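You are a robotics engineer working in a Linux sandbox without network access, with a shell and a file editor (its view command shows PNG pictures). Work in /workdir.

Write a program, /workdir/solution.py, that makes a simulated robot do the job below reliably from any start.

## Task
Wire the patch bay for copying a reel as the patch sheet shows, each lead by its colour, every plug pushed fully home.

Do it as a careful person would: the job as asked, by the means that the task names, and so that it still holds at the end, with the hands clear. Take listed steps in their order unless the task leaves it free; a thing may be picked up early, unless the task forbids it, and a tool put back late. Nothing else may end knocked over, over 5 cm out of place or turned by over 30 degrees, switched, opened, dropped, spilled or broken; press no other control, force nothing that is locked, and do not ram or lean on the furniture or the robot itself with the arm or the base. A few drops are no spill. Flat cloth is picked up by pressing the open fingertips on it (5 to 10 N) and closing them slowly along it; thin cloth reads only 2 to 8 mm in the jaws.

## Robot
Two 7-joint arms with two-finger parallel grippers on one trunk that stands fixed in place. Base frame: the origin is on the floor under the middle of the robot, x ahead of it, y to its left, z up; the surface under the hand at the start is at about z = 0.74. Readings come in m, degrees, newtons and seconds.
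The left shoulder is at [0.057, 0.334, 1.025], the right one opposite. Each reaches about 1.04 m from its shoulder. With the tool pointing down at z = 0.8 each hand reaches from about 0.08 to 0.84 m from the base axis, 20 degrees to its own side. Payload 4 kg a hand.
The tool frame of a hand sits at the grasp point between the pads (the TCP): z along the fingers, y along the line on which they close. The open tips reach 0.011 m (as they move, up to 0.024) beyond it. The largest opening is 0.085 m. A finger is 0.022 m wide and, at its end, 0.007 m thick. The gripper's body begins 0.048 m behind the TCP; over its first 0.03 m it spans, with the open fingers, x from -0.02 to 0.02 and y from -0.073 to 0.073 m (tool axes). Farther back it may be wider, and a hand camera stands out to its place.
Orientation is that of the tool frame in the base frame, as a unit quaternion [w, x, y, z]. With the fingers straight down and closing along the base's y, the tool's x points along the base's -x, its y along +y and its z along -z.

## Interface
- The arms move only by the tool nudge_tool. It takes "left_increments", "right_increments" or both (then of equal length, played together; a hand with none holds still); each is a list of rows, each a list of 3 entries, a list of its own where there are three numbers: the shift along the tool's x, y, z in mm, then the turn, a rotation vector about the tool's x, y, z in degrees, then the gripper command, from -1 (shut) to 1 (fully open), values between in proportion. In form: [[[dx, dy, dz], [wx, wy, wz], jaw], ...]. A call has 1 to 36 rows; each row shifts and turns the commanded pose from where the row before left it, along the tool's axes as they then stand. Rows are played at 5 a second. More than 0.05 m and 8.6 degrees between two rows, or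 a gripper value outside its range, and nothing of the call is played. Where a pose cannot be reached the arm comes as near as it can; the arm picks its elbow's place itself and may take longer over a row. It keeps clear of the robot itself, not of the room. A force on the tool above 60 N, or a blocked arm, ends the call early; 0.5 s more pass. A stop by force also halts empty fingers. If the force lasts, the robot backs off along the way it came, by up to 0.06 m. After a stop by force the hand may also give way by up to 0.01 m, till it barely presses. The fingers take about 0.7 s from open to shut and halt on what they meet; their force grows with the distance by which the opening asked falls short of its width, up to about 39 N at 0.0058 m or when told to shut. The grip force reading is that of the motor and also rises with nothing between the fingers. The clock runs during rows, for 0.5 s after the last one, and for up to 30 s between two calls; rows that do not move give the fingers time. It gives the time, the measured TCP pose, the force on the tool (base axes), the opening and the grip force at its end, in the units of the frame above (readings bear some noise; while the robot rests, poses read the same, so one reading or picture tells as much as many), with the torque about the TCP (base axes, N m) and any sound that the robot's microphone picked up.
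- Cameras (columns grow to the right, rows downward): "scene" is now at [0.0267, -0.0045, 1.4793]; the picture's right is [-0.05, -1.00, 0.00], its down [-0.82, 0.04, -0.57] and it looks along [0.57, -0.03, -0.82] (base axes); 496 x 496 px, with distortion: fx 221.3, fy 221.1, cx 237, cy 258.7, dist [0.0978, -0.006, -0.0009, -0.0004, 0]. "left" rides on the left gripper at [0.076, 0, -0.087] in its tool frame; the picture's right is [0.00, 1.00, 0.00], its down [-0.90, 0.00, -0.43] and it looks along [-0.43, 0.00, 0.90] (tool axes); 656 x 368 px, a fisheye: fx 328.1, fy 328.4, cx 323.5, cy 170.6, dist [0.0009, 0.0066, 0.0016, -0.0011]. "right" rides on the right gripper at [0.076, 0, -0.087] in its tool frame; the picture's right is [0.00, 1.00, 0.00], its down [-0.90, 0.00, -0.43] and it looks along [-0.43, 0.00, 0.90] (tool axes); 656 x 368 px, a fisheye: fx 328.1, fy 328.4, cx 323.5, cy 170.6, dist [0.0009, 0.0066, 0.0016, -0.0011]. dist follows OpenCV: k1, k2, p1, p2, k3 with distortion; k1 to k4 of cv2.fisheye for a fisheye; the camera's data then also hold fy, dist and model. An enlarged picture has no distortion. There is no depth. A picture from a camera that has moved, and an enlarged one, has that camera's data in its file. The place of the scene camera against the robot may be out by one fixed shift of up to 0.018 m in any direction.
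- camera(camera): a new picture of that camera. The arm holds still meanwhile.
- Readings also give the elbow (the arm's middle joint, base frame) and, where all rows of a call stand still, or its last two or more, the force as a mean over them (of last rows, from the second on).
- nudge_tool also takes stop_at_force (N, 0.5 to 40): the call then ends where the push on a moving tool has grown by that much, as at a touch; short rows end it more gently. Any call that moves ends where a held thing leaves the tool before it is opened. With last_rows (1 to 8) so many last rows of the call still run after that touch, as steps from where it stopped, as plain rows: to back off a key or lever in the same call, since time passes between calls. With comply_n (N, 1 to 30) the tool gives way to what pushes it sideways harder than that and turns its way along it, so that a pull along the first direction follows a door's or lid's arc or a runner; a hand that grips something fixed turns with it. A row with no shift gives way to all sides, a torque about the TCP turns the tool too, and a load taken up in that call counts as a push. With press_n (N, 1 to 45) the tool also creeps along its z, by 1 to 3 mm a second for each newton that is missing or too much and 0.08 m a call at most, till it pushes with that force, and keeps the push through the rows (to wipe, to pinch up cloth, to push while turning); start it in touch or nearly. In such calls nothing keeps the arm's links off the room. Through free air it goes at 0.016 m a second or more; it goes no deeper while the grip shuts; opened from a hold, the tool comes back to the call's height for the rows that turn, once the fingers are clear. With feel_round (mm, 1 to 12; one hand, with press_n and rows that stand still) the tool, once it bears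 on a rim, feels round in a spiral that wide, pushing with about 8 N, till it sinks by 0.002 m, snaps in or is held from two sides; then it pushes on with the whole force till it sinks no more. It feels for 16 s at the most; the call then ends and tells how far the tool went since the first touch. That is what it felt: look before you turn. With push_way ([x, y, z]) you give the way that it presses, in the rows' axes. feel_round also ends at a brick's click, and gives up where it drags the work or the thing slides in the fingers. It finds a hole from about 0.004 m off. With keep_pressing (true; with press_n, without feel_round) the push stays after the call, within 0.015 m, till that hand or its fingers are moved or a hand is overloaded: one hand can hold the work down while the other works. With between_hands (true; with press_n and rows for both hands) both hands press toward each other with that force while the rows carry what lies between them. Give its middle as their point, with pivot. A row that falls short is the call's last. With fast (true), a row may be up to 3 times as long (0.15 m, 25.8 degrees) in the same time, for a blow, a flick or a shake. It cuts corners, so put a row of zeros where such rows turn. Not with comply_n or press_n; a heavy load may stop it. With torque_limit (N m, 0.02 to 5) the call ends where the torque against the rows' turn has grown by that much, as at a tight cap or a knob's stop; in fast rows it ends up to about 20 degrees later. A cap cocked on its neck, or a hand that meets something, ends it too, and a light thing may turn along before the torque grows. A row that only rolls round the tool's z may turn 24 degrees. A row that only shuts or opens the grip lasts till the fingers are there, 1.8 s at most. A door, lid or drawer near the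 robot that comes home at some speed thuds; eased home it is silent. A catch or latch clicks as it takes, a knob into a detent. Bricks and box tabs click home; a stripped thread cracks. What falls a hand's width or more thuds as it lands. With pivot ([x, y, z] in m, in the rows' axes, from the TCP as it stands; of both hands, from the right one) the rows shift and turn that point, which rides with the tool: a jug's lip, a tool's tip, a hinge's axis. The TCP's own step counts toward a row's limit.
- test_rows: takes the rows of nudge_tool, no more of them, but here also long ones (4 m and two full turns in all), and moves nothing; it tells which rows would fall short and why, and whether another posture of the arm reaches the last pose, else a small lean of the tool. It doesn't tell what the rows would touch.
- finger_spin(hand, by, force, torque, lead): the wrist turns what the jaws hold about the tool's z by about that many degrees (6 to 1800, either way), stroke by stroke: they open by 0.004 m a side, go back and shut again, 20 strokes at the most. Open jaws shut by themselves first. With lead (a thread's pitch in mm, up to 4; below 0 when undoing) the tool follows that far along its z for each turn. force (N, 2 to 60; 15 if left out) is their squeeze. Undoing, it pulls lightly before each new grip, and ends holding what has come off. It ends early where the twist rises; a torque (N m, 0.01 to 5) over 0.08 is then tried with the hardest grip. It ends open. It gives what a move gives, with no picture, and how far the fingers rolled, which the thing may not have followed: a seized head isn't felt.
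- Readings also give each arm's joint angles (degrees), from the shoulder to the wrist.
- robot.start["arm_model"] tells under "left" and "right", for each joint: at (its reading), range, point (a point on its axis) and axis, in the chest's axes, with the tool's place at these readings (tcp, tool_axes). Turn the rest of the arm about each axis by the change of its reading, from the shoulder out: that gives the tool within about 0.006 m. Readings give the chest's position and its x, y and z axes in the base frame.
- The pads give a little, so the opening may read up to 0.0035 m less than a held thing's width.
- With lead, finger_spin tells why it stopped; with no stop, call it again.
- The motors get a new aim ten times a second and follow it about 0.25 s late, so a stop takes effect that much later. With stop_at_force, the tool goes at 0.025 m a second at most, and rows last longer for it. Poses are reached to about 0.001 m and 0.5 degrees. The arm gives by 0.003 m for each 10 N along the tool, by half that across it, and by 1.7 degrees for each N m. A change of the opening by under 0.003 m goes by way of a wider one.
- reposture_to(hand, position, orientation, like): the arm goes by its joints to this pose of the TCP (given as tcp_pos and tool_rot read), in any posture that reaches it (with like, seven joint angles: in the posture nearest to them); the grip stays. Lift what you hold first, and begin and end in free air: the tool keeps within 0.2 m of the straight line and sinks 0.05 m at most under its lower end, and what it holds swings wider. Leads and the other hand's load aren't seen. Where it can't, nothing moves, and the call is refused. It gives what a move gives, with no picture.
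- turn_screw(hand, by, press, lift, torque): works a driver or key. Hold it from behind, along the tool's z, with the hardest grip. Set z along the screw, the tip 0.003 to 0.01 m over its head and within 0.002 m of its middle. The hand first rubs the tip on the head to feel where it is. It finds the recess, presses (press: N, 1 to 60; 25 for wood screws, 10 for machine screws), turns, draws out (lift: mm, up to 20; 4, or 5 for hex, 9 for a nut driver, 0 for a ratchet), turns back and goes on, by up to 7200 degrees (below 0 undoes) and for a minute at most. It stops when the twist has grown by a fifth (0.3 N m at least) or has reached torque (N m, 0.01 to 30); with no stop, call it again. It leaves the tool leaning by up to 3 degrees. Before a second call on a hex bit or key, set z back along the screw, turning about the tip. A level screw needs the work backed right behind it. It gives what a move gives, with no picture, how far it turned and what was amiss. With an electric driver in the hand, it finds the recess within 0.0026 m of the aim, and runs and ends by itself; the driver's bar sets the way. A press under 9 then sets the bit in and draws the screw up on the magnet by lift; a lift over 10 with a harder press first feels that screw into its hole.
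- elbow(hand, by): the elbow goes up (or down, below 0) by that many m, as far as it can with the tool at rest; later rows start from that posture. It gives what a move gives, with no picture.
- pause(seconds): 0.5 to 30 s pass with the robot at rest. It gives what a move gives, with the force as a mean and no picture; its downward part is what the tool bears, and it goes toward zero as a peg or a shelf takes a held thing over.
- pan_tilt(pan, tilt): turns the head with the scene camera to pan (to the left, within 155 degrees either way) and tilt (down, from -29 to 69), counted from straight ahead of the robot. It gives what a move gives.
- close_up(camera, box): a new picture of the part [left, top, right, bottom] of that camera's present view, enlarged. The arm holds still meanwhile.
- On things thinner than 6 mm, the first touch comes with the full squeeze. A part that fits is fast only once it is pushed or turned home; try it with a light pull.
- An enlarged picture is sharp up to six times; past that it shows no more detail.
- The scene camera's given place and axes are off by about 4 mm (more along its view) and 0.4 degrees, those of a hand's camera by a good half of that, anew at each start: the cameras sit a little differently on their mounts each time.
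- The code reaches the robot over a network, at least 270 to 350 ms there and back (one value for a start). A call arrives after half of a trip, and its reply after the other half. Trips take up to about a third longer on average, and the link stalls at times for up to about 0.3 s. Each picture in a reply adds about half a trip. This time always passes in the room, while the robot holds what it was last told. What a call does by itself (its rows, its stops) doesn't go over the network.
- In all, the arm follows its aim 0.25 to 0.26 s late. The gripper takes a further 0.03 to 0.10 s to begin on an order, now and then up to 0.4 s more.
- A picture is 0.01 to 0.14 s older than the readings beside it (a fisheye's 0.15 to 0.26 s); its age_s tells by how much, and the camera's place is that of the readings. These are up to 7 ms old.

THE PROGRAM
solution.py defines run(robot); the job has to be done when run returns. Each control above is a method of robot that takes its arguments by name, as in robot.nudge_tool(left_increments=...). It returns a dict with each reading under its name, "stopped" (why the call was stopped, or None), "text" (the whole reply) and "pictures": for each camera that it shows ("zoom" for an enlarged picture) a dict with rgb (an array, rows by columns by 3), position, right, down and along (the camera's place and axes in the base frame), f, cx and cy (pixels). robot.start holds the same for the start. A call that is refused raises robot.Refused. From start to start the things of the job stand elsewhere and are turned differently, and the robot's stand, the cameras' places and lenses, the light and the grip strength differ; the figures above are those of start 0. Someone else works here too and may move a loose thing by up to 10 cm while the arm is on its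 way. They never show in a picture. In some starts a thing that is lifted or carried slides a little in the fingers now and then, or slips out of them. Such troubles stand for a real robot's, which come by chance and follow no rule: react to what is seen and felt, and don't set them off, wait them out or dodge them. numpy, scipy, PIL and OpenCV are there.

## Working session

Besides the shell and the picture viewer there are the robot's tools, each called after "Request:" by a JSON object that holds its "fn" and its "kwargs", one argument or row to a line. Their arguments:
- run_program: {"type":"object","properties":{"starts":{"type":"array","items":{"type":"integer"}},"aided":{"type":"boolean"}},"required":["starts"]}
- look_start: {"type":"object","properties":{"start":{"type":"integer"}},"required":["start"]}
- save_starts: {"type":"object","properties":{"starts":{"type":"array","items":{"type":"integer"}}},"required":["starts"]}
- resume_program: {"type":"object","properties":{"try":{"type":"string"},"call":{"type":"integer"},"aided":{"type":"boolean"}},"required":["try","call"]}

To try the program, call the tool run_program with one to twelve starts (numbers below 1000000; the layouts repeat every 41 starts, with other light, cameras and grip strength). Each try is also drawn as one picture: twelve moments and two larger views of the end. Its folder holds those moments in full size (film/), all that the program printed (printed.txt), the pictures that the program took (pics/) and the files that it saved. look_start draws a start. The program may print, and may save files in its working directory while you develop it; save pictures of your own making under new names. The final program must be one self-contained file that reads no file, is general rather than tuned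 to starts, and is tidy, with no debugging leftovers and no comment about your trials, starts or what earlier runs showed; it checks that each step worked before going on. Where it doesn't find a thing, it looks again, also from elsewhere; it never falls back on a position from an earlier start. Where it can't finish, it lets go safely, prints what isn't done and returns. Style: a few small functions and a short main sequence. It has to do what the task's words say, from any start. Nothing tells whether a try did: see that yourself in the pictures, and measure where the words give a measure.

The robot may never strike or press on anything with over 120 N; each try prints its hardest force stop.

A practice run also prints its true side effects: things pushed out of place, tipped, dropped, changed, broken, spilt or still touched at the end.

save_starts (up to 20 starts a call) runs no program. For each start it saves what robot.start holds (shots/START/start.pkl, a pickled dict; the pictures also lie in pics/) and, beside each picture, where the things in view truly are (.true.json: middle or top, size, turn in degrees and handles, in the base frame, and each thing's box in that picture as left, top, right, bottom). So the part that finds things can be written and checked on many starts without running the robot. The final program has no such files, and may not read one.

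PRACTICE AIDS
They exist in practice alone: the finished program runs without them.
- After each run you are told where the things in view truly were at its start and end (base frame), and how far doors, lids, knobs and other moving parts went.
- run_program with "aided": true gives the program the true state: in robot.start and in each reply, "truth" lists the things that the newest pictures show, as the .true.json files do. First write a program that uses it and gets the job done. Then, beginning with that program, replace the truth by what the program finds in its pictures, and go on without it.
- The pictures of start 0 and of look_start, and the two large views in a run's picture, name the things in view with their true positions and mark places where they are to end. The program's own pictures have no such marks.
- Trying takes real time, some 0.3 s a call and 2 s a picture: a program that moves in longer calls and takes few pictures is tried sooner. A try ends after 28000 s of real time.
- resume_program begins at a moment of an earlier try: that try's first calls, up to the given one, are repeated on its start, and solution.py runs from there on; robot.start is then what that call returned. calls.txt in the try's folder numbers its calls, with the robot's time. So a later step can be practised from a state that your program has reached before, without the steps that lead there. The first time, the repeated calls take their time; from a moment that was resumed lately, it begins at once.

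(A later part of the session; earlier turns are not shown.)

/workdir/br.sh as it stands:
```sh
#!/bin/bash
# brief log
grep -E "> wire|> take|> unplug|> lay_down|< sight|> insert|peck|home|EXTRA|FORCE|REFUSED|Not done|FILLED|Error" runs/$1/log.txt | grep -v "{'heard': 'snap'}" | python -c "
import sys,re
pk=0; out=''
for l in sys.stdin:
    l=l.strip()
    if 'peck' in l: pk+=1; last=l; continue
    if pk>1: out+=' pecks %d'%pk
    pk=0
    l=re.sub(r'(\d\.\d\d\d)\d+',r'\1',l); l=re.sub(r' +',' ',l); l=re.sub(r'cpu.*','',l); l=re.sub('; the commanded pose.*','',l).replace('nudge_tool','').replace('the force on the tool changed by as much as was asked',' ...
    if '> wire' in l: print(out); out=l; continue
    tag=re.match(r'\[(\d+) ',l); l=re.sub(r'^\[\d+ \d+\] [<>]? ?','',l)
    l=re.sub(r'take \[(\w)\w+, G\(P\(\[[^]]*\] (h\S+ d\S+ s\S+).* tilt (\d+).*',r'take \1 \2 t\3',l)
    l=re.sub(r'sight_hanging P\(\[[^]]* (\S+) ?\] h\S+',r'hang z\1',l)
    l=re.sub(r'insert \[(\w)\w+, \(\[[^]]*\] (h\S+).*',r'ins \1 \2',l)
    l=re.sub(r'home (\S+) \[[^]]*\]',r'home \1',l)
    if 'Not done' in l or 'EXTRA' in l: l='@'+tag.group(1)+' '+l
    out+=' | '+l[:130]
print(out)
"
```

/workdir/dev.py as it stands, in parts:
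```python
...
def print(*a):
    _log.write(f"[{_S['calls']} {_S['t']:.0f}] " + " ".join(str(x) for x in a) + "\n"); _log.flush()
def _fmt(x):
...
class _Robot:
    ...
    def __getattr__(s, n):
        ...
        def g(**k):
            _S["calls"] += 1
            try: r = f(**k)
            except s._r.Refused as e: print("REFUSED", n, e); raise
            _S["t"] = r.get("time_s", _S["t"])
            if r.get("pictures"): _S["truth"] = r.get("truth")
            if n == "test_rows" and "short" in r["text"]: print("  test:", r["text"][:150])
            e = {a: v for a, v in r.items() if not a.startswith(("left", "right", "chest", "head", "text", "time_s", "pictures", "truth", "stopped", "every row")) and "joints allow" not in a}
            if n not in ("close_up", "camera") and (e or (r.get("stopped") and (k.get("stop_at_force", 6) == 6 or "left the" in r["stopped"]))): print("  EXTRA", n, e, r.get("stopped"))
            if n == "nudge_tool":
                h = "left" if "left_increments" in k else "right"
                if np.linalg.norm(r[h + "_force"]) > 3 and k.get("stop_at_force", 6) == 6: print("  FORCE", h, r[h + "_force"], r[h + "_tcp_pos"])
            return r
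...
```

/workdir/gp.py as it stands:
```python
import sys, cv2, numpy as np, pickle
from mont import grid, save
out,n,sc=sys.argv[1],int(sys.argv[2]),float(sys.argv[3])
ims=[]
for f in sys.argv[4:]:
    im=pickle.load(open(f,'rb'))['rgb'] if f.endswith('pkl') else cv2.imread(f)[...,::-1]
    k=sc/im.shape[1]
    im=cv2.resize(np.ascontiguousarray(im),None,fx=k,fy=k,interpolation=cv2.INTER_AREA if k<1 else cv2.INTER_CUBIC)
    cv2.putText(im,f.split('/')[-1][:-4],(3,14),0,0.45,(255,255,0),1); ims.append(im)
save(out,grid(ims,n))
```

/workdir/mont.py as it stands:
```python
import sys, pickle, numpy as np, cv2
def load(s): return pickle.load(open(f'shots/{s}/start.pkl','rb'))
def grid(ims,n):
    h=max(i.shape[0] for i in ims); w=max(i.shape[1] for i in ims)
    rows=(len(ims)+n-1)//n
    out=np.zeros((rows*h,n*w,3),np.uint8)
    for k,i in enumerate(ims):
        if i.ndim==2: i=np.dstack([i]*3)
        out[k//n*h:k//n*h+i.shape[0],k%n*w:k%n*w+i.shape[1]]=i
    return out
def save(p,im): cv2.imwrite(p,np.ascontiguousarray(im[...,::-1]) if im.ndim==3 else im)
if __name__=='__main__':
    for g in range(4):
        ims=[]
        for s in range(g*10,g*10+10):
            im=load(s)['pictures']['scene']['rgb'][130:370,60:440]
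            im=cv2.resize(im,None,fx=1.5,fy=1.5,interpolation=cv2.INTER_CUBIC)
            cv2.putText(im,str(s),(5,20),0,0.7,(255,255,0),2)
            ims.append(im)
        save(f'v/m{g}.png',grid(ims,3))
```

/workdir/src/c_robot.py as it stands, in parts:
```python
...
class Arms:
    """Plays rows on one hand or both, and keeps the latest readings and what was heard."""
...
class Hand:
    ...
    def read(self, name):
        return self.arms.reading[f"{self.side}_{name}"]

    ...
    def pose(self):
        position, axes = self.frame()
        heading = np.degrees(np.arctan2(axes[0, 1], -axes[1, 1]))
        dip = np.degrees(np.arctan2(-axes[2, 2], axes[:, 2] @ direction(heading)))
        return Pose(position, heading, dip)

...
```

Request:
{"fn": "run_program", "kwargs": {
  "starts": [0,1,2,3],
  "aided": true
}}

```text
start 0: the program ran to its end; ended at 1802 s after 596 calls; force stops 0; side effects: dub plug blue out on the floor; dub plug blue in on the floor; picture: runs/018_start0/film.png
truly, at the start (base frame, m): patch lead middle [0.495, 0.366, 0.743]; jack plug middle [0.473, 0.236, 0.747], turned 165.0 degrees; jack plug middle [0.517, 0.236, 0.747], turned 107.0 degrees; patch lead middle [0.424, -0.348, 0.743]; jack plug middle [0.415, -0.217, 0.747], turned 53.0 degrees; jack plug middle [0.459, -0.221, 0.747], turned 155.0 degrees; patch lead middle [0.359, 0.299, 0.743]; jack plug middle [0.372, 0.169, 0.747], turned 161.0 degrees; jack plug middle [0.415, 0.18, 0.747], turned 178.0 degrees; patch lead middle [0.512, -0.442, 0.743]; jack plug middle [0.485, -0.314, 0.747], turned 169.0 degrees; jack plug middle [0.529, -0.312, 0.747], turned 90.0 degrees; patch lead middle [0.627, 0.348, 0.743]; jack plug middle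 [0.582, 0.225, 0.747], turned 71.0 degrees; jack plug middle [0.625, 0.218, 0.747], turned 153.0 degrees; patch sheet middle [0.728, -0.297, 0.873], turned -102.0 degrees
truly, at the end (base frame, m): patch lead middle [0.58, -0.012, 0.842]; jack plug middle [0.585, 0.076, 0.798], turned 175.0 degrees; jack plug middle [0.525, -0.111, 0.799], turned 96.0 degrees; patch lead middle [0.255, -0.222, 0.007]; jack plug middle [0.274, -0.197, 0.008], turned -128.0 degrees; jack plug middle [0.384, -0.19, 0.008], turned 88.0 degrees; patch lead middle [0.44, 0.156, 0.748]; jack plug middle [0.378, -0.015, 0.748], turned -7.0 degrees; jack plug middle [0.409, 0.168, 0.748], turned -168.0 degrees; patch lead middle [0.582, -0.023, 0.842]; jack plug middle [0.585, -0.111, 0.798], turned 1.0 degrees; jack plug middle [0.525, 0.076, 0.798], turned 89.0 degrees; patch lead middle [0.391, 0.099, 0.759]; jack plug middle [0.35, 0.201, 0.748], turned 101.0 degrees; jack plug middle [0.428, -0.059, 0.749], turned 160.0 degrees

start 1: the program ran to its end; ended at 1743 s after 555 calls; force stops 0; side effects: none; picture: runs/018_start1/film.png
truly, at the start (base frame, m): patch lead middle [0.551, 0.414, 0.743]; jack plug middle [0.585, 0.287, 0.747], turned -170.0 degrees; jack plug middle [0.625, 0.305, 0.747], turned 138.0 degrees; patch lead middle [0.491, -0.157, 0.743]; jack plug middle [0.453, -0.031, 0.747], turned 66.0 degrees; jack plug middle [0.497, -0.026, 0.747], turned 168.0 degrees; patch lead middle [0.469, 0.414, 0.743]; jack plug middle [0.439, 0.286, 0.747], turned 150.0 degrees; jack plug middle [0.483, 0.284, 0.747], turned 152.0 degrees; patch lead middle [0.705, -0.305, 0.743]; jack plug middle [0.643, -0.191, 0.747], turned -169.0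 degrees; jack plug middle [0.684, -0.175, 0.747], turned 151.0 degrees; patch lead middle [0.737, 0.419, 0.743]; jack plug middle [0.709, 0.291, 0.747], turned 79.0 degrees; jack plug middle [0.753, 0.289, 0.747], turned 161.0 degrees
truly, at the end (base frame, m): patch lead middle [0.686, 0.087, 0.843]; jack plug middle [0.685, 0.176, 0.798], turned 178.0 degrees; jack plug middle [0.625, -0.011, 0.798], turned 83.0 degrees; patch lead middle [0.61, 0.095, 0.784]; jack plug middle [0.468, -0.017, 0.748], turned 150.0 degrees; jack plug middle [0.679, 0.113, 0.798], turned 105.0 degrees; patch lead middle [0.617, 0.015, 0.904]; jack plug middle [0.685, 0.036, 0.801], turned 95.0 degrees; jack plug middle [0.625, -0.059, 0.798], turned 84.0 degrees; patch lead middle [0.535, 0.244, 0.749]; jack plug middle [0.521, 0.192, 0.748], turned 19.0 degrees; jack plug middle [0.423, 0.201, 0.749], turned 167.0 degrees; patch lead middle [0.515, 0.256, 0.75]; jack plug middle [0.445, 0.256, 0.753], turned -96.0 degrees; jack plug middle [0.533, 0.111, 0.748], turned 17.0 degrees

start 2: the program ran to its end; ended at 1847 s after 572 calls; force stops 0; side effects: dub plug yellow out on the floor; dub plug yellow in on the floor; picture: runs/018_start2/film.png
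truly, at the start (base frame, m): patch lead middle [0.62, 0.391, 0.743]; jack plug middle [0.593, 0.262, 0.747], turned 163.0 degrees; jack plug middle [0.637, 0.26, 0.747], turned 105.0 degrees; patch lead middle [0.465, -0.268, 0.743]; jack plug middle [0.511, -0.146, 0.747], turned 29.0 degrees; jack plug middle [0.549, -0.168, 0.747], turned 130.0 degrees; patch lead middle [0.48, 0.221, 0.743]; jack plug middle [0.518, 0.096, 0.747], turned 172.0 degrees; jack plug middle [0.557, 0.115, 0.747], turned -172.0 degrees; patch lead middle [0.616, -0.444, 0.743]; jack plug middle [0.618, -0.313, 0.747], turned 156.0 degrees; jack plug middle [0.661, -0.321, 0.747], turned 77.0 degrees; patch lead middle [0.718, 0.368, 0.743]; jack plug middle [0.696, 0.239, 0.747], turned 82.0 degrees; jack plug middle [0.74, 0.239, 0.747], turned 164.0 degrees; patch sheet middle [0.842, -0.269, 0.873], turned -99.0 degrees
truly, at the end (base frame, m): patch lead middle [0.552, 0.166, 0.755]; jack plug middle [0.492, 0.276, 0.748], turned 166.0 degrees; jack plug middle [0.553, 0.046, 0.747], turned 43.0 degrees; patch lead middle [0.676, -0.06, 0.843]; jack plug middle [0.625, -0.017, 0.798], turned 2.0 degrees; jack plug middle [0.685, -0.017, 0.798], turned 86.0 degrees; patch lead middle [0.282, -0.321, 0.007]; jack plug middle [0.419, -0.372, 0.008], turned -88.0 degrees; jack plug middle [0.3, -0.254, 0.014], turned -134.0 degrees; patch lead middle [0.668, -0.028, 0.859]; jack plug middle [0.685, -0.111, 0.799], turned -5.0 degrees; jack plug middle [0.625, 0.076, 0.798], turned 95.0 degrees; patch lead middle [0.588, -0.03, 0.798]; jack plug middle [0.492, 0.076, 0.748], turned 152.0 degrees; jack plug middle [0.685, -0.158, 0.809], turned 94.0 degrees

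start 3: the program ran to its end; ended at 2367 s after 733 calls; force stops 0; side effects: none; picture: runs/018_start3/film.png
truly, at the start (base frame, m): patch lead middle [0.473, 0.332, 0.743]; jack plug middle [0.471, 0.2, 0.747], turned 174.0 degrees; jack plug middle [0.515, 0.207, 0.747], turned 116.0 degrees; patch lead middle [0.389, -0.387, 0.743]; jack plug middle [0.403, -0.257, 0.747], turned 43.0 degrees; jack plug middle [0.446, -0.269, 0.747], turned 145.0 degrees; patch lead middle [0.368, 0.132, 0.743]; jack plug middle [0.407, 0.007, 0.747], turned 172.0 degrees; jack plug middle [0.446, 0.027, 0.747], turned -171.0 degrees; patch lead middle [0.554, -0.422, 0.743]; jack plug middle [0.514, -0.297, 0.747], turned 175.0 degrees; jack plug middle [0.557, -0.291, 0.747], turned 96.0 degrees; patch lead middle [0.604, 0.329, 0.743]; jack plug middle [0.595, 0.198, 0.747], turned 87.0 degrees; jack plug middle [0.638, 0.202, 0.747], turned 169.0 degrees; patch sheet middle [0.765, -0.247, 0.873], turned -89.0 degrees
truly, at the end (base frame, m): patch lead middle [0.355, 0.051, 0.747]; jack plug middle [0.381, -0.021, 0.751], turned -43.0 degrees; jack plug middle [0.409, -0.073, 0.748], turned 37.0 degrees; patch lead middle [0.573, -0.058, 0.837]; jack plug middle [0.525, -0.018, 0.798], turned -2.0 degrees; jack plug middle [0.585, -0.017, 0.798], turned 87.0 degrees; patch lead middle [0.498, -0.141, 0.793]; jack plug middle [0.534, -0.051, 0.801], turned -2.0 degrees; jack plug middle [0.389, -0.18, 0.748], turned 20.0 degrees; patch lead middle [0.563, -0.044, 0.854]; jack plug middle [0.585, -0.111, 0.798], turned 0.0 degrees; jack plug middle [0.525, 0.076, 0.798], turned 89.0 degrees; patch lead middle [0.451, 0.194, 0.743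]; jack plug middle [0.395, 0.102, 0.749], turned 169.0 degrees; jack plug middle [0.441, 0.044, 0.748], turned 105.0 degrees
```

```bash
cd /workdir; for s in 0 1; do echo == $s; ./br.sh 018_start$s; done
```

```text
== 0

[40 66] > wire [yellow] | take l h-74 d-0 s0.98 t30 | hang z0.807 d88 s0.96 e[0, 0, -1])  | @76 Not done: the right hand did not get where it was sent | @79 EXTRA  {'heard': 'thud'} None | @82 Not done: the right hand did not get where it was sent | hang z0.812 d81 s0.95 e[0, -1, -1])  | @100 Not done: the right hand did not get where it was sent | lay_down [right] | @101 EXTRA  {} stopped in row 21 (right hand): force | lay_down [left]
[114 294] > wire [blue] | take r h84 d-0 s0.98 t30 | hang z0.801 d87 s0.82 e[13, -7, -10])  | ins l h-180 | home 30.5 | home 26.6 | home 33.6 | home 35.1 | home 34.1 | home 33.2 | ! insert the plug does not snap home | FORCE left [-2.3, -0.6, -27.5] [0.379, -0.035, 1.084] | ! plug_first the plug does not snap home | @202 Not done: the plug does not snap home | hang z0.814 d86 s0.94 e[0, -1, -1])  | @230 Not done: the left hand did not get where it was sent | @236 EXTRA reposture_to {'heard': 'thud'} None | @236 Not done: the left hand did not get where it was sent | lay_down [right] | @238 EXTRA  {'heard': 'thud'} None | @239 EXTRA  {'heard': 'thud, thud, thud'} None
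[244 668] > wire [red] | take l h-90 d-0 s0.98 t30 | hang z0.795 d85 s0.89 e[4, 1, -5])  | ins r h180 pecks 5 | home 33.3 | home 26.8 snap | ins l h-180 | home 31.7 snap
[332 874] > wire [green] | take r h92 d-0 s0.99 t30 | hang z0.799 d87 s0.94 e[2, -1, -2])  | ins l h-180 | home 30.6 snap | ins r h180 | home 31.9 snap
[392 1046] > wire [white] | take l h-101 d-0 s0.98 t80 | hang z0.817 d88 s0.67 e[-1, -1, 4])  | hang z0.798 d83 s0.76 e[2, -1, -2])  | lay_down [left] | lay_down [right] | @486 Not done: the white plug does not hang still and free | take l h143 d-0 s0.96 t100 | FORCE left [-0.8, -0.9, 4.9] [0.372, -0.197, 0.766] | lay_down [left] | @540 Not done: the white plug does not hang still and free | take l h24 d-0 s0.91 t80 | hang z0.825 d66 s0.78 e[-2, -1, 0])  | hang z0.807 d66 s0.80 e[-1, 0, 0])  | hang z0.805 d66 s0.83 e[-1, 0, 0])  | lay_down [left] | @593 Not done: the white plug does not hang still and free | FILLED 4
== 1

[40 81] > wire [yellow] | take l h-94 d-0 s0.98 t30 | hang z0.810 d87 s0.94 e[0, 0, -1])  | ins r h180 | home 31.7 snap | ins l h-180 | lay_down [left] | @94 Not done: the left hand did not get where it was sent | unplug [yellow] | @99 EXTRA  {'heard': 'pop'} None | hang z0.832 d71 s0.92 e[0, 0, 0])  | ins l h-180 | home 33.6 snap | ins r h180 | home 34.5 snap
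[144 414] > wire [blue] | take r h113 d-0 s0.98 t30 | hang z0.809 d86 s0.92 e[0, 0, -2])  | ins l h-190 | home 31.5 snap | ins r h180 | lay_down [right] | @196 Not done: the right hand did not get where it was sent | unplug [blue] | FORCE left [-0.8, -2.7, 1.9] [0.671, 0.085, 0.824] | @201 EXTRA  {'heard': 'pop'} None | @202 EXTRA  {} stopped in row 3 (left hand): force | FORCE left [0.1, 0.1, -4.1] [0.670, 0.087, 0.928] | @202 Not done: the left hand did not get where it was sent | @203 EXTRA  {} stopped in row 1 (left hand): force | FORCE left [1.2, -0.5, -5.3] [0.670, 0.087, 0.930] | @203 Not done: the left hand did not get where it was sent | lay_down [left] | @204 EXTRA  {} stopped in row 2 (left hand): force | FORCE left [3.8, -1.7, -8.8] [0.645, 0.087, 0.928] | FORCE left [3.7, -1.3, -10.0] [0.646, 0.087, 0.926] | @206 EXTRA  {'stops so far': 1} stopped in row 4 (left hand): the arm was blocked | FORCE left [7.2, -1.5, -11.1] [0.607, 0.101, 0.920] | @207 EXTRA  {'stops so far': 1} None | @208 EXTRA reposture_to {'stops so far': 1} None
[211 613] > wire [red] | @215 EXTRA  {'stops so far': 1} None | @217 EXTRA  {'stops so far': 1} None | take l h-66 d-0 s0.98 t30 | @220 EXTRA  {'stops so far': 1} None | @222 EXTRA  {'stops so far': 1} None | @223 EXTRA  {'stops so far': 1} None | @224 EXTRA  {'stops so far': 1} None | @225 EXTRA  {'stops so far': 1} stopped in row 11 (left hand): force | @226 EXTRA  {'stops so far': 1} None | @228 EXTRA  {'stops so far': 1} None | @229 EXTRA  {'stops so far': 1} None | @230 EXTRA pause {'stops so far': 1} None | @231 EXTRA  {'stops so far': 1} None | @232 EXTRA  {'stops so far': 1} None | @233 EXTRA  {'stops so far': 1} None | @235 EXTRA  {'stops so far': 1} None | hang z0.800 d86 s0.93 e[0, 0, -1])  | @237 EXTRA  {'stops so far':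 1} None | @238 EXTRA  {'stops so far': 1} None | @239 EXTRA  {'stops so far': 1} None | @240 EXTRA  {'stops so far': 1} None | @241 EXTRA  {'stops so far': 1} None | @243 EXTRA  {'stops so far': 1} None | @245 EXTRA  {'stops so far': 1} None | ins r h170 | @246 EXTRA  {'stops so far': 1} None | @248 EXTRA  {'stops so far': 1} None | @249 EXTRA  {'stops so far': 1} None | @250 EXTRA  {'stops so far': 1} None | @251 EXTRA  {'stops so far': 1} None | @252 EXTRA  {'stops so far': 1} None | @253 EXTRA  {'heard': 'snap', 'stops so far': 1} None | home 32.3 snap | @254 EXTRA  {'stops so far': 1} None | @255 EXTRA  {'stops so far': 1} None | @256 EXTRA  {'stops so far': 1} None | @257 EXTRA reposture_to {'stops so far': 1} None | ins l h-180 | @258 EXTRA  {'stops so far': 1} None | @260 EXTRA  {'stops so far': 1} None | @261 EXTRA  {'stops so far': 1} None | @262 EXTRA  {'stops so far': 1} None | @263 EXTRA  {'stops so far': 1} None | @264 EXTRA  {'stops so far': 1} None | @265 EXTRA  {'heard': 'snap', 'stops so far': 1} None | home 31.9 snap | @266 EXTRA  {'stops so far': 1} None | @267 EXTRA  {'stops so far': 1} None | @268 EXTRA  {'stops so far': 1} None | @269 EXTRA reposture_to {'stops so far': 1} None
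[272 784] > wire [green] | @276 EXTRA  {'stops so far': 1} None | @278 EXTRA  {'stops so far': 1} None | take r h110 d-0 s0.98 t80 | @281 EXTRA  {'stops so far': 1} None | @283 EXTRA  {'stops so far': 1} None | @284 EXTRA  {'stops so far': 1} None | @285 EXTRA  {'stops so far': 1} None | @286 EXTRA  {'stops so far': 1} None | @287 EXTRA  {'stops so far': 1} stopped in row 11 (right hand): force | @288 EXTRA  {'stops so far': 1} None | @290 EXTRA  {'stops so far': 1} None | @291 EXTRA  {'stops so far': 1} None | @292 EXTRA pause {'stops so far': 1} None | @293 EXTRA  {'stops so far': 1} None | @294 EXTRA  {'stops so far': 1} None | @295 EXTRA  {'stops so far': 1} None | @297 EXTRA  {'stops so far': 1} None | hang z0.805 d86 s0.94 e[0, -1, -1])  | @299 EXTRA  {'stops so far': 1} None | @300 EXTRA  {'stops so far': 1} None | @301 EXTRA  {'stops so far': 1} None | @302 EXTRA  {'stops so far': 1} None | @303 EXTRA  {'stops so far': 1} None | @305 EXTRA  {'stops so far': 1} None | lay_down [right] | @307 EXTRA  {'stops so far': 1} None | @308 EXTRA  {'stops so far': 1} stopped in row 15 (right hand): force | @309 EXTRA  {'stops so far': 1} None | @310 EXTRA  {'stops so far': 1} None | @311 EXTRA  {'stops so far': 1} None | @312 EXTRA reposture_to {'stops so far': 1} None | @313 EXTRA  {'stops so far': 1} None | @314 EXTRA  {'stops so far': 1} None | @315 EXTRA pause {'stops so far': 1} None | @316 EXTRA  {'stops so far': 1} None | @317 EXTRA  {'stops so far': 1} None | @318 EXTRA  {'stops so far': 1} None | @320 EXTRA  {'stops so far': 1} None | hang z0.838 d60 s0.55 e[3, 2, -5])  | @322 EXTRA  {'stops so far': 1} None | @323 EXTRA  {'stops so far': 1} None | @324 EXTRA pause {'stops so far': 1} None | @325 EXTRA  {'stops so far': 1} None | @326 EXTRA  {'stops so far': 1} None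 | @327 EXTRA  {'stops so far': 1} None | @329 EXTRA  {'stops so far': 1} None | hang z0.805 d58 s0.53 e[4, 0, -6])  | @331 EXTRA  {'stops so far': 1} None | @332 EXTRA  {'stops so far': 1} None | @333 EXTRA pause {'stops so far': 1} None | @334 EXTRA  {'stops so far': 1} None | @335 EXTRA  {'stops so far': 1} None | @336 EXTRA  {'stops so far': 1} None | @338 EXTRA  {'stops so far': 1} None | hang z0.809 d58 s0.53 e[4, 2, -6])  | @340 EXTRA  {'stops so far': 1} None | @341 EXTRA  {'stops so far': 1} None | @342 EXTRA reposture_to {'stops so far': 1} None | lay_down [left] | @343 EXTRA  {'stops so far': 1} None | @344 EXTRA  {'stops so far': 1} stopped in row 15 (left hand): force | @345 EXTRA  {'stops so far': 1} None | @346 EXTRA  {'stops so far': 1} None | @347 EXTRA  {'stops so far': 1} None | @348 EXTRA reposture_to {'stops so far': 1} None | @348 Not done: the green plug does not hang still and free | @352 EXTRA  {'stops so far': 1} None | @354 EXTRA  {'stops so far': 1} None | take l h-41 d-0 s0.97 t80 | @357 EXTRA  {'stops so far': 1} None | @359 EXTRA  {'stops so far': 1} None | @360 EXTRA  {'stops so far': 1} None | @361 EXTRA  {'stops so far': 1} None | @362 EXTRA  {'stops so far': 1} None | @363 EXTRA  {'stops so far': 1} stopped in row 11 (left hand): force | @364 EXTRA  {'stops so far': 1} None | @366 EXTRA  {'stops so far': 1} None | @367 EXTRA  {'stops so far': 1} None | @368 EXTRA pause {'stops so far': 1} None | @369 EXTRA  {'stops so far': 1} None | @370 EXTRA  {'stops so far': 1} None | @371 EXTRA  {'stops so far': 1} None | @373 EXTRA  {'stops so far': 1} None | @375 EXTRA  {'stops so far': 1} None | @376 EXTRA  {'stops so far': 1} None | @377 EXTRA pause {'stops so far': 1} None | @378 EXTRA  {'stops so far': 1} None | @379 EXTRA  {'stops so far': 1}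 None | @380 EXTRA  {'stops so far': 1} None | @382 EXTRA  {'stops so far': 1} None | @384 EXTRA  {'stops so far': 1} None | @385 EXTRA  {'stops so far': 1} None | @386 EXTRA pause {'stops so far': 1} None | @387 EXTRA  {'stops so far': 1} None | @388 EXTRA  {'stops so far': 1} None | @389 EXTRA  {'stops so far': 1} None | @391 EXTRA  {'stops so far': 1} None | @393 EXTRA  {'stops so far': 1} None | @394 EXTRA  {'stops so far': 1} None | @395 EXTRA reposture_to {'stops so far': 1} None | lay_down [left] | @396 EXTRA  {'stops so far': 1} None | @397 EXTRA  {'stops so far': 1} stopped in row 17 (left hand): force | @398 EXTRA  {'stops so far': 1} None | @399 EXTRA  {'stops so far': 1} None | @400 EXTRA  {'stops so far': 1} None | @401 EXTRA reposture_to {'stops so far': 1} None | @401 Not done: the green plug does not hang still and free | @405 EXTRA  {'stops so far': 1} None | @407 EXTRA  {'stops so far': 1} None | @409 EXTRA  {'stops so far': 1} None | @410 EXTRA reposture_to {'stops so far': 1} None | @411 EXTRA  {'stops so far': 1} None | @413 EXTRA  {'stops so far': 1} None | take l h-94 d-0 s0.83 t30 | @416 EXTRA  {'stops so far': 1} None | @418 EXTRA  {'stops so far': 1} None | @419 EXTRA  {'stops so far': 1} None | @420 EXTRA  {'stops so far': 1} None | @421 EXTRA  {'stops so far': 1} None | @422 EXTRA  {'stops so far': 1} stopped in row 11 (left hand): force | @423 EXTRA  {'stops so far': 1} None | @425 EXTRA  {'stops so far': 1} None | @426 EXTRA  {'stops so far': 1} None | @427 EXTRA pause {'stops so far': 1} None | @428 EXTRA  {'stops so far': 1} None | @429 EXTRA  {'stops so far': 1} None | @430 EXTRA  {'stops so far': 1} None | @432 EXTRA  {'stops so far': 1} None | hang z0.835 d54 s0.50 e[15, 4, -8])  | @434 EXTRA  {'stops so far': 1} None | @435 EXTRA  {'stops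 so far': 1} None | @436 EXTRA pause {'stops so far': 1} None | @437 EXTRA  {'stops so far': 1} None | @438 EXTRA  {'stops so far': 1} None | @439 EXTRA  {'stops so far': 1} None | @441 EXTRA  {'stops so far': 1} None | hang z0.808 d58 s0.52 e[9, 3, -8])  | @443 EXTRA  {'stops so far': 1} None | @444 EXTRA  {'stops so far': 1} None | @445 EXTRA pause {'stops so far': 1} None | @446 EXTRA  {'stops so far': 1} None | @447 EXTRA  {'stops so far': 1} None | @448 EXTRA  {'stops so far': 1} None | @450 EXTRA  {'stops so far': 1} None | hang z0.807 d58 s0.52 e[10, 4, -7])  | @452 EXTRA  {'stops so far': 1} None | @453 EXTRA  {'stops so far': 1} None | @454 EXTRA reposture_to {'stops so far': 1} None | lay_down [left] | @455 EXTRA  {'stops so far': 1} None | @456 EXTRA  {'stops so far': 1} stopped in row 12 (left hand): force | @457 EXTRA  {'stops so far': 1} None | @458 EXTRA  {'stops so far': 1} None | @459 EXTRA  {'stops so far': 1} None | @460 EXTRA reposture_to {'stops so far': 1} None | @460 Not done: the green plug does not hang still and free
[463 1463] > wire [white] | @467 EXTRA  {'stops so far': 1} None | @469 EXTRA  {'stops so far': 1} None | take l h-92 d-0 s0.98 t80 | @472 EXTRA  {'stops so far': 1} None | @474 EXTRA  {'stops so far': 1} None | @475 EXTRA  {'stops so far': 1} None | @476 EXTRA  {'stops so far': 1} None | @477 EXTRA  {'stops so far': 1} None | @478 EXTRA  {'stops so far': 1} stopped in row 11 (left hand): force | @479 EXTRA  {'stops so far': 1} None | @481 EXTRA  {'stops so far': 1} None | @482 EXTRA  {'stops so far': 1} None | @483 EXTRA pause {'stops so far': 1} None | @484 EXTRA  {'stops so far': 1} None | @485 EXTRA  {'stops so far': 1} None | @486 EXTRA  {'stops so far': 1} None | @488 EXTRA  {'stops so far': 1} None | @490 EXTRA  {'stops so far':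 1} None | @491 EXTRA  {'stops so far': 1} None | @492 EXTRA pause {'stops so far': 1} None | @493 EXTRA  {'stops so far': 1} None | @494 EXTRA  {'stops so far': 1} None | @495 EXTRA  {'stops so far': 1} None | @497 EXTRA  {'stops so far': 1} None | @499 EXTRA  {'stops so far': 1} None | @500 EXTRA  {'stops so far': 1} None | @501 EXTRA pause {'stops so far': 1} None | @502 EXTRA  {'stops so far': 1} None | @503 EXTRA  {'stops so far': 1} None | @504 EXTRA  {'stops so far': 1} None | @506 EXTRA  {'stops so far': 1} None | @508 EXTRA  {'stops so far': 1} None | @509 EXTRA  {'stops so far': 1} None | @510 EXTRA reposture_to {'stops so far': 1} None | lay_down [left] | @511 EXTRA  {'stops so far': 1} None | @512 EXTRA  {'stops so far': 1} stopped in row 15 (left hand): force | @513 EXTRA  {'stops so far': 1} None | @514 EXTRA  {'stops so far': 1} None | @515 EXTRA  {'stops so far': 1} None | @516 EXTRA reposture_to {'stops so far': 1} None | @516 Not done: the white plug does not hang still and free | @520 EXTRA  {'stops so far': 1} None | @522 EXTRA  {'stops so far': 1} None | @524 EXTRA  {'stops so far': 1} None | @525 EXTRA reposture_to {'stops so far': 1} None | @526 EXTRA  {'stops so far': 1} None | @528 EXTRA  {'stops so far': 1} None | @530 EXTRA  {'stops so far': 1} None | @531 EXTRA reposture_to {'stops so far': 1} None | @532 EXTRA  {'stops so far': 1} None | @534 EXTRA  {'stops so far': 1} None | take l h160 d-22 s0.90 t102 | @537 EXTRA  {'stops so far': 1} None | @539 EXTRA  {'stops so far': 1} None | @540 EXTRA  {'stops so far': 1} None | @541 EXTRA  {'stops so far': 1} None | @542 EXTRA  {'stops so far': 1} None | @543 EXTRA  {'stops so far': 1} None | @544 EXTRA  {'stops so far': 1} None | @546 EXTRA  {'stops so far': 1} None | @546 Not done: the left hand did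 not get where it was sent | @547 EXTRA  {'stops so far': 1} None | @547 Not done: the left hand did not get where it was sent | lay_down [left] | @548 EXTRA  {'stops so far': 1} None | @549 EXTRA  {'heard': 'thud', 'stops so far': 1} None | @550 EXTRA  {'stops so far': 1} None | @551 EXTRA  {'stops so far': 1} None | @552 EXTRA reposture_to {'stops so far': 1} None | FILLED 4
```

```bash
cd /workdir; python - <<'E'
d=open('dev.py').read()
d=d.replace('"stopped", "every row"))','"stopped", "every row", "stops so far"))')
d+='''_move = Arms.move
def _move2(s, ways, *a, **k):
    try: _move(s, ways, *a, **k)
    except Trouble:
        for h, p in ways.items(): print("  SHORT", h.side, _fmt(h.pose()), "for", _fmt(p[-1]), np.round(h.read("joint angles")).astype(int))
        print("  TEXT", " ".join(l for l in s.reading["text"].splitlines() if not l.startswith(("left_", "right_", "chest", "head", "time_s")))[:500])
        raise
Arms.move = _move2
'''
open('dev.py','w').write(d)
b=open('br.sh').read()
b=b.replace('''| grep -v "{'heard': 'snap'}"''','''| sed "s/,\\? \\?'stops so far': [0-9]*//" | grep -v "{'heard': 'snap'}\\|{} None"''').replace("print(out)\n\"","print(out)\n\" | cut -c1-${2:-900}")
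open('br.sh','w').write(b)
E
grep -n "^\[7[0-6] " runs/018_start0/log.txt | cut -c1-200 | grep -v pic; sed -n '75,77p' runs/018_start0/calls.txt | cut -c1-400; grep "^\[8[4-9] \|^\[9[0-4] " runs/018_start1/log.txt | grep -v pic | cut -c1-200; for s in 2 3; do echo == $s; ./br.sh 018_start$s 620; done
```

```text
43:[72 161]   relook P([ 0.4054 -0.0481  0.8076] h-175 d67 s0.96 e[-5, 0, -1]) [-1.2992 -0.1365  0.    ]
44:[73 163]   grip right 0.0 0.015 38.9 ([ 0.3926 -0.0473  0.823 ] h180 d120) [0.0, 0.4, 0.8] [ 29  39 -40 126  88  49  44]
46:[74 163] > plug_first [right, left, yellow]
47:[76 175] ! plug_first the right hand did not get where it was sent
48:[76 175] Not done: the right hand did not get where it was sent
49:[76 175] > plug_first [right, left, yellow]
75 169.7 s nudge_tool
76 174.7 s nudge_tool
77 177.0 s nudge_tool
[84 210]   grip right 0.026 0.0263 0.1 ([ 0.6102 -0.0579  0.8215] h180 d121) [-0.1, -0.1, 0.3] [  6  54 -49  99  90  52  78]
[87 219] > plug_second [left, yellow]
[87 219] > insert [left, ([0.6703 0.0355 0.8534] h-180 d120)]
[88 231] ! insert the left hand did not get where it was sent
[88 231] > lay_down [left]
[91 251]   grip left 0.026 0.0264 0.0 ([0.4941 0.0495 0.78  ] h-90 d45) [-0.7, -0.5, 0.1] [-27  70 -59 107  29  18  61]
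[94 259] ! plug_second the left hand did not get where it was sent
[94 259] Not done: the left hand did not get where it was sent
[94 259] > unplug [yellow]
== 2

[40 69] > wire [blue] | take r h59 d-0 s0.97 t30 | hang z0.804 d86 s0.91 e[1, 1, -1])  | ins l h-180 | home 33.9 snap | ins r h180 pecks 3 | home 46.5 | home 36.3 snap
[118 270] > wire [yellow] | take l h-64 d-0 s0.99 t30 | hang z0.810 d87 s0.95 e[2, 1, -1])  | ins r h180 | home 32.0 snap | ins l h-180 | lay_down [left] | @170 Not done: the left hand did not get where it was sent | unplug [yellow] | FORCE right [-1.2, 0.7, 3.8] [0.612, -0.157, 0.825] | FORCE right [-4.1, -0.4, 4.8] [0.610, -0.158, 0.825] | @175 EXTRA  {'heard': 'pop'} None | lay_down [right] | @211 Not done: the yellow plug does not hang still and free | take r h-34 d-0 s0.83 t80 | lay_down [right] | @263 EXTRA  {'heard': 'thud, thud'} None | @264 Not done: the yellow plug does not hang still and free
[267 811] > wire [red] | take l h-92 d-0 s0.99 t30 | hang z0.801 d87 s0.92 e[1, 1, -1])  | ins r h180 | home 32.3 snap | ins l h-180 | lay_down [left] | @321 Not done: the left hand did not get where it was sent | unplug [red] | @326 EXTRA  {'heard': 'pop'} None | hang z0.822 d64 s0.97 e[0, 0, -1])  | hang z0.807 d64 s0.96 e[0, 1, -1])  | hang z0.806 d64 s0.95 e[0, 0, -1])  | lay_down [right] | @362 Not done: the red plug does not hang still and free | take l h-124 d-0 s0.84 t80 | hang z0.794 d56 s0.96 e[0, 0, 0])  | hang z0.806 d56 s0.96 e[1, 1, 0])  | hang z0.807 d56 s0.96 e[1, 0, 0])  | lay_down [left] | @415 
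[418 1353] > wire [green] | take r h80 d-0 s0.99 t30 | hang z0.800 d87 s0.94 e[1, 1, 0])  | ins l h-180 | home 32.6 snap | ins r h180 | home 36.0 | home 26.4 snap
[485 1541] > wire [white] | take l h-90 d-0 s0.99 t30 | hang z0.809 d86 s0.77 e[1, 1, -1])  | ins r h190 | home 42.4 | @530 Not done: the right hand did not get where it was sent | @533 EXTRA  {} stopped in row 4 (left hand): force | @533 Not done: the left hand did not get where it was sent | FORCE left [1.8, -1.8, -3.4] [0.519, -0.089, 1.211] | FORCE left [2.1, -0.7, -2.7] [0.518, -0.090, 1.210] | FORCE left [1.9, -1.6, -1.7] [0.517, -0.090, 1.209] | FORCE left [1.5, -0.9, -3.1] [0.518, -0.089, 1.210] | FORCE left [1.2, -0.9, -3.1] [0.517, -0.089, 1.21] | lay_down [left] | FORCE left [2.0, -3.6, 0.7] [0.496, 0.
== 3

[40 72] > wire [blue] | take r h74 d-0 s0.99 t30 | hang z0.808 d85 s0.93 e[0, -1, -1])  | ins l h-180 | home 34.3 | home 26.5 | home 34.7 | home 34.2 | home 34.8 | home 34.4 | ! insert the plug does not snap home | FORCE left [-3.1, 1.4, -6.9] [0.357, -0.037, 1.097] | REFUSED reposture_to it found no way there; nothing moved | ! plug_first the plug does not snap home | @138 Not done: the plug does not snap home | hang z0.796 d71 s0.51 e[29, -7, -17])  | hang z0.822 d89 s0.95 e[0, 0, -1])  | ins l h-180 | home 31.9 snap | ins r h180 | home 32.7 snap
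[190 536] > wire [yellow] | take l h-63 d-0 s0.98 t80 | hang z0.791 d80 s0.50 e[24, 1, -19])  | hang z0.824 d87 s0.96 e[0, 0, -1])  | lay_down [left] | lay_down [right] | @275 Not done: the yellow plug does not hang still and free | take r h142 d-0 s0.98 t80 | lay_down [right] | @328 Not done: the yellow plug does not hang still and free | take r h133 d-0 s0.98 t30 | lay_down [right] | @381 Not done: the yellow plug does not hang still and free
[384 1227] > wire [red] | take l h-81 d-0 s0.99 t30 | hang z0.788 d85 s0.75 e[19, 7, -13])  | ins r h180 | home 44.4 | home 36.5 | home 36.5 | home 36.4 | home 36.6 | home 36.4 | ! insert the plug does not snap home | FORCE right [1.1, -0.7, -29.5] [0.382, -0.041, 1.090] | ! plug_first the plug does not snap home | @472 Not done: the plug does not snap home | hang z0.802 d88 s0.94 e[0, 0, -1])  | @500 Not done: the right hand did not get where it was sent | @506 EXTRA reposture_to {'heard': 'thud'} None | @506 Not done: the right hand did not get where it was sent | lay_down [left] | @508 EXTRA  {'heard': 'thud'}
[514 1604] > wire [green] | take r h98 d-0 s0.97 t30 | hang z0.801 d86 s0.94 e[1, 0, -1])  | ins l h-180 | home 32.0 snap | ins r h180 | home 33.5 snap
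[574 1780] > wire [white] | take l h-85 d-0 s0.96 t30 | hang z0.818 d87 s0.61 e[-2, 0, 7])  | lay_down [left] | @626 Not done: the white plug does not hang still and free | take l h-89 d-0 s0.94 t30 | hang z0.809 d88 s0.53 e[14, 7, -1])  | hang z0.819 d89 s0.51 e[-2, 0, 14])  | hang z0.792 d81 s0.67 e[2, -1, -1])  | lay_down [left] | @677 Not done: the white plug does not hang still and free | take l h-93 d-0 s0.95 t30 | hang z0.814 d83 s0.52 e[2, 1, 7])  | lay_down [left] | @730 Not done: the white plug does not hang still and free | FILLED 4
```

```bash
cd /workdir; python gp.py v/a.png 5 320 $(ls runs/015_start0/*_scan_s.pkl | awk 'NR%3==1' | sed -n '2p;3p;4p;5p;6p') $(ls runs/015_start2/*_scan_s.pkl | awk 'NR%3==1' | sed -n '2p;3p;4p;5p;6p') $(ls runs/018_start0/*_scan_s.pkl | awk 'NR%3==1' | sed -n '7p;9p') $(ls runs/018_start1/*_scan_s.pkl | awk 'NR%3==1' | sed -n '3p;7p') $(ls runs/018_start2/*_scan_s.pkl | awk 'NR%3==1' | sed -n '3p')
```

```text
(no output)
```

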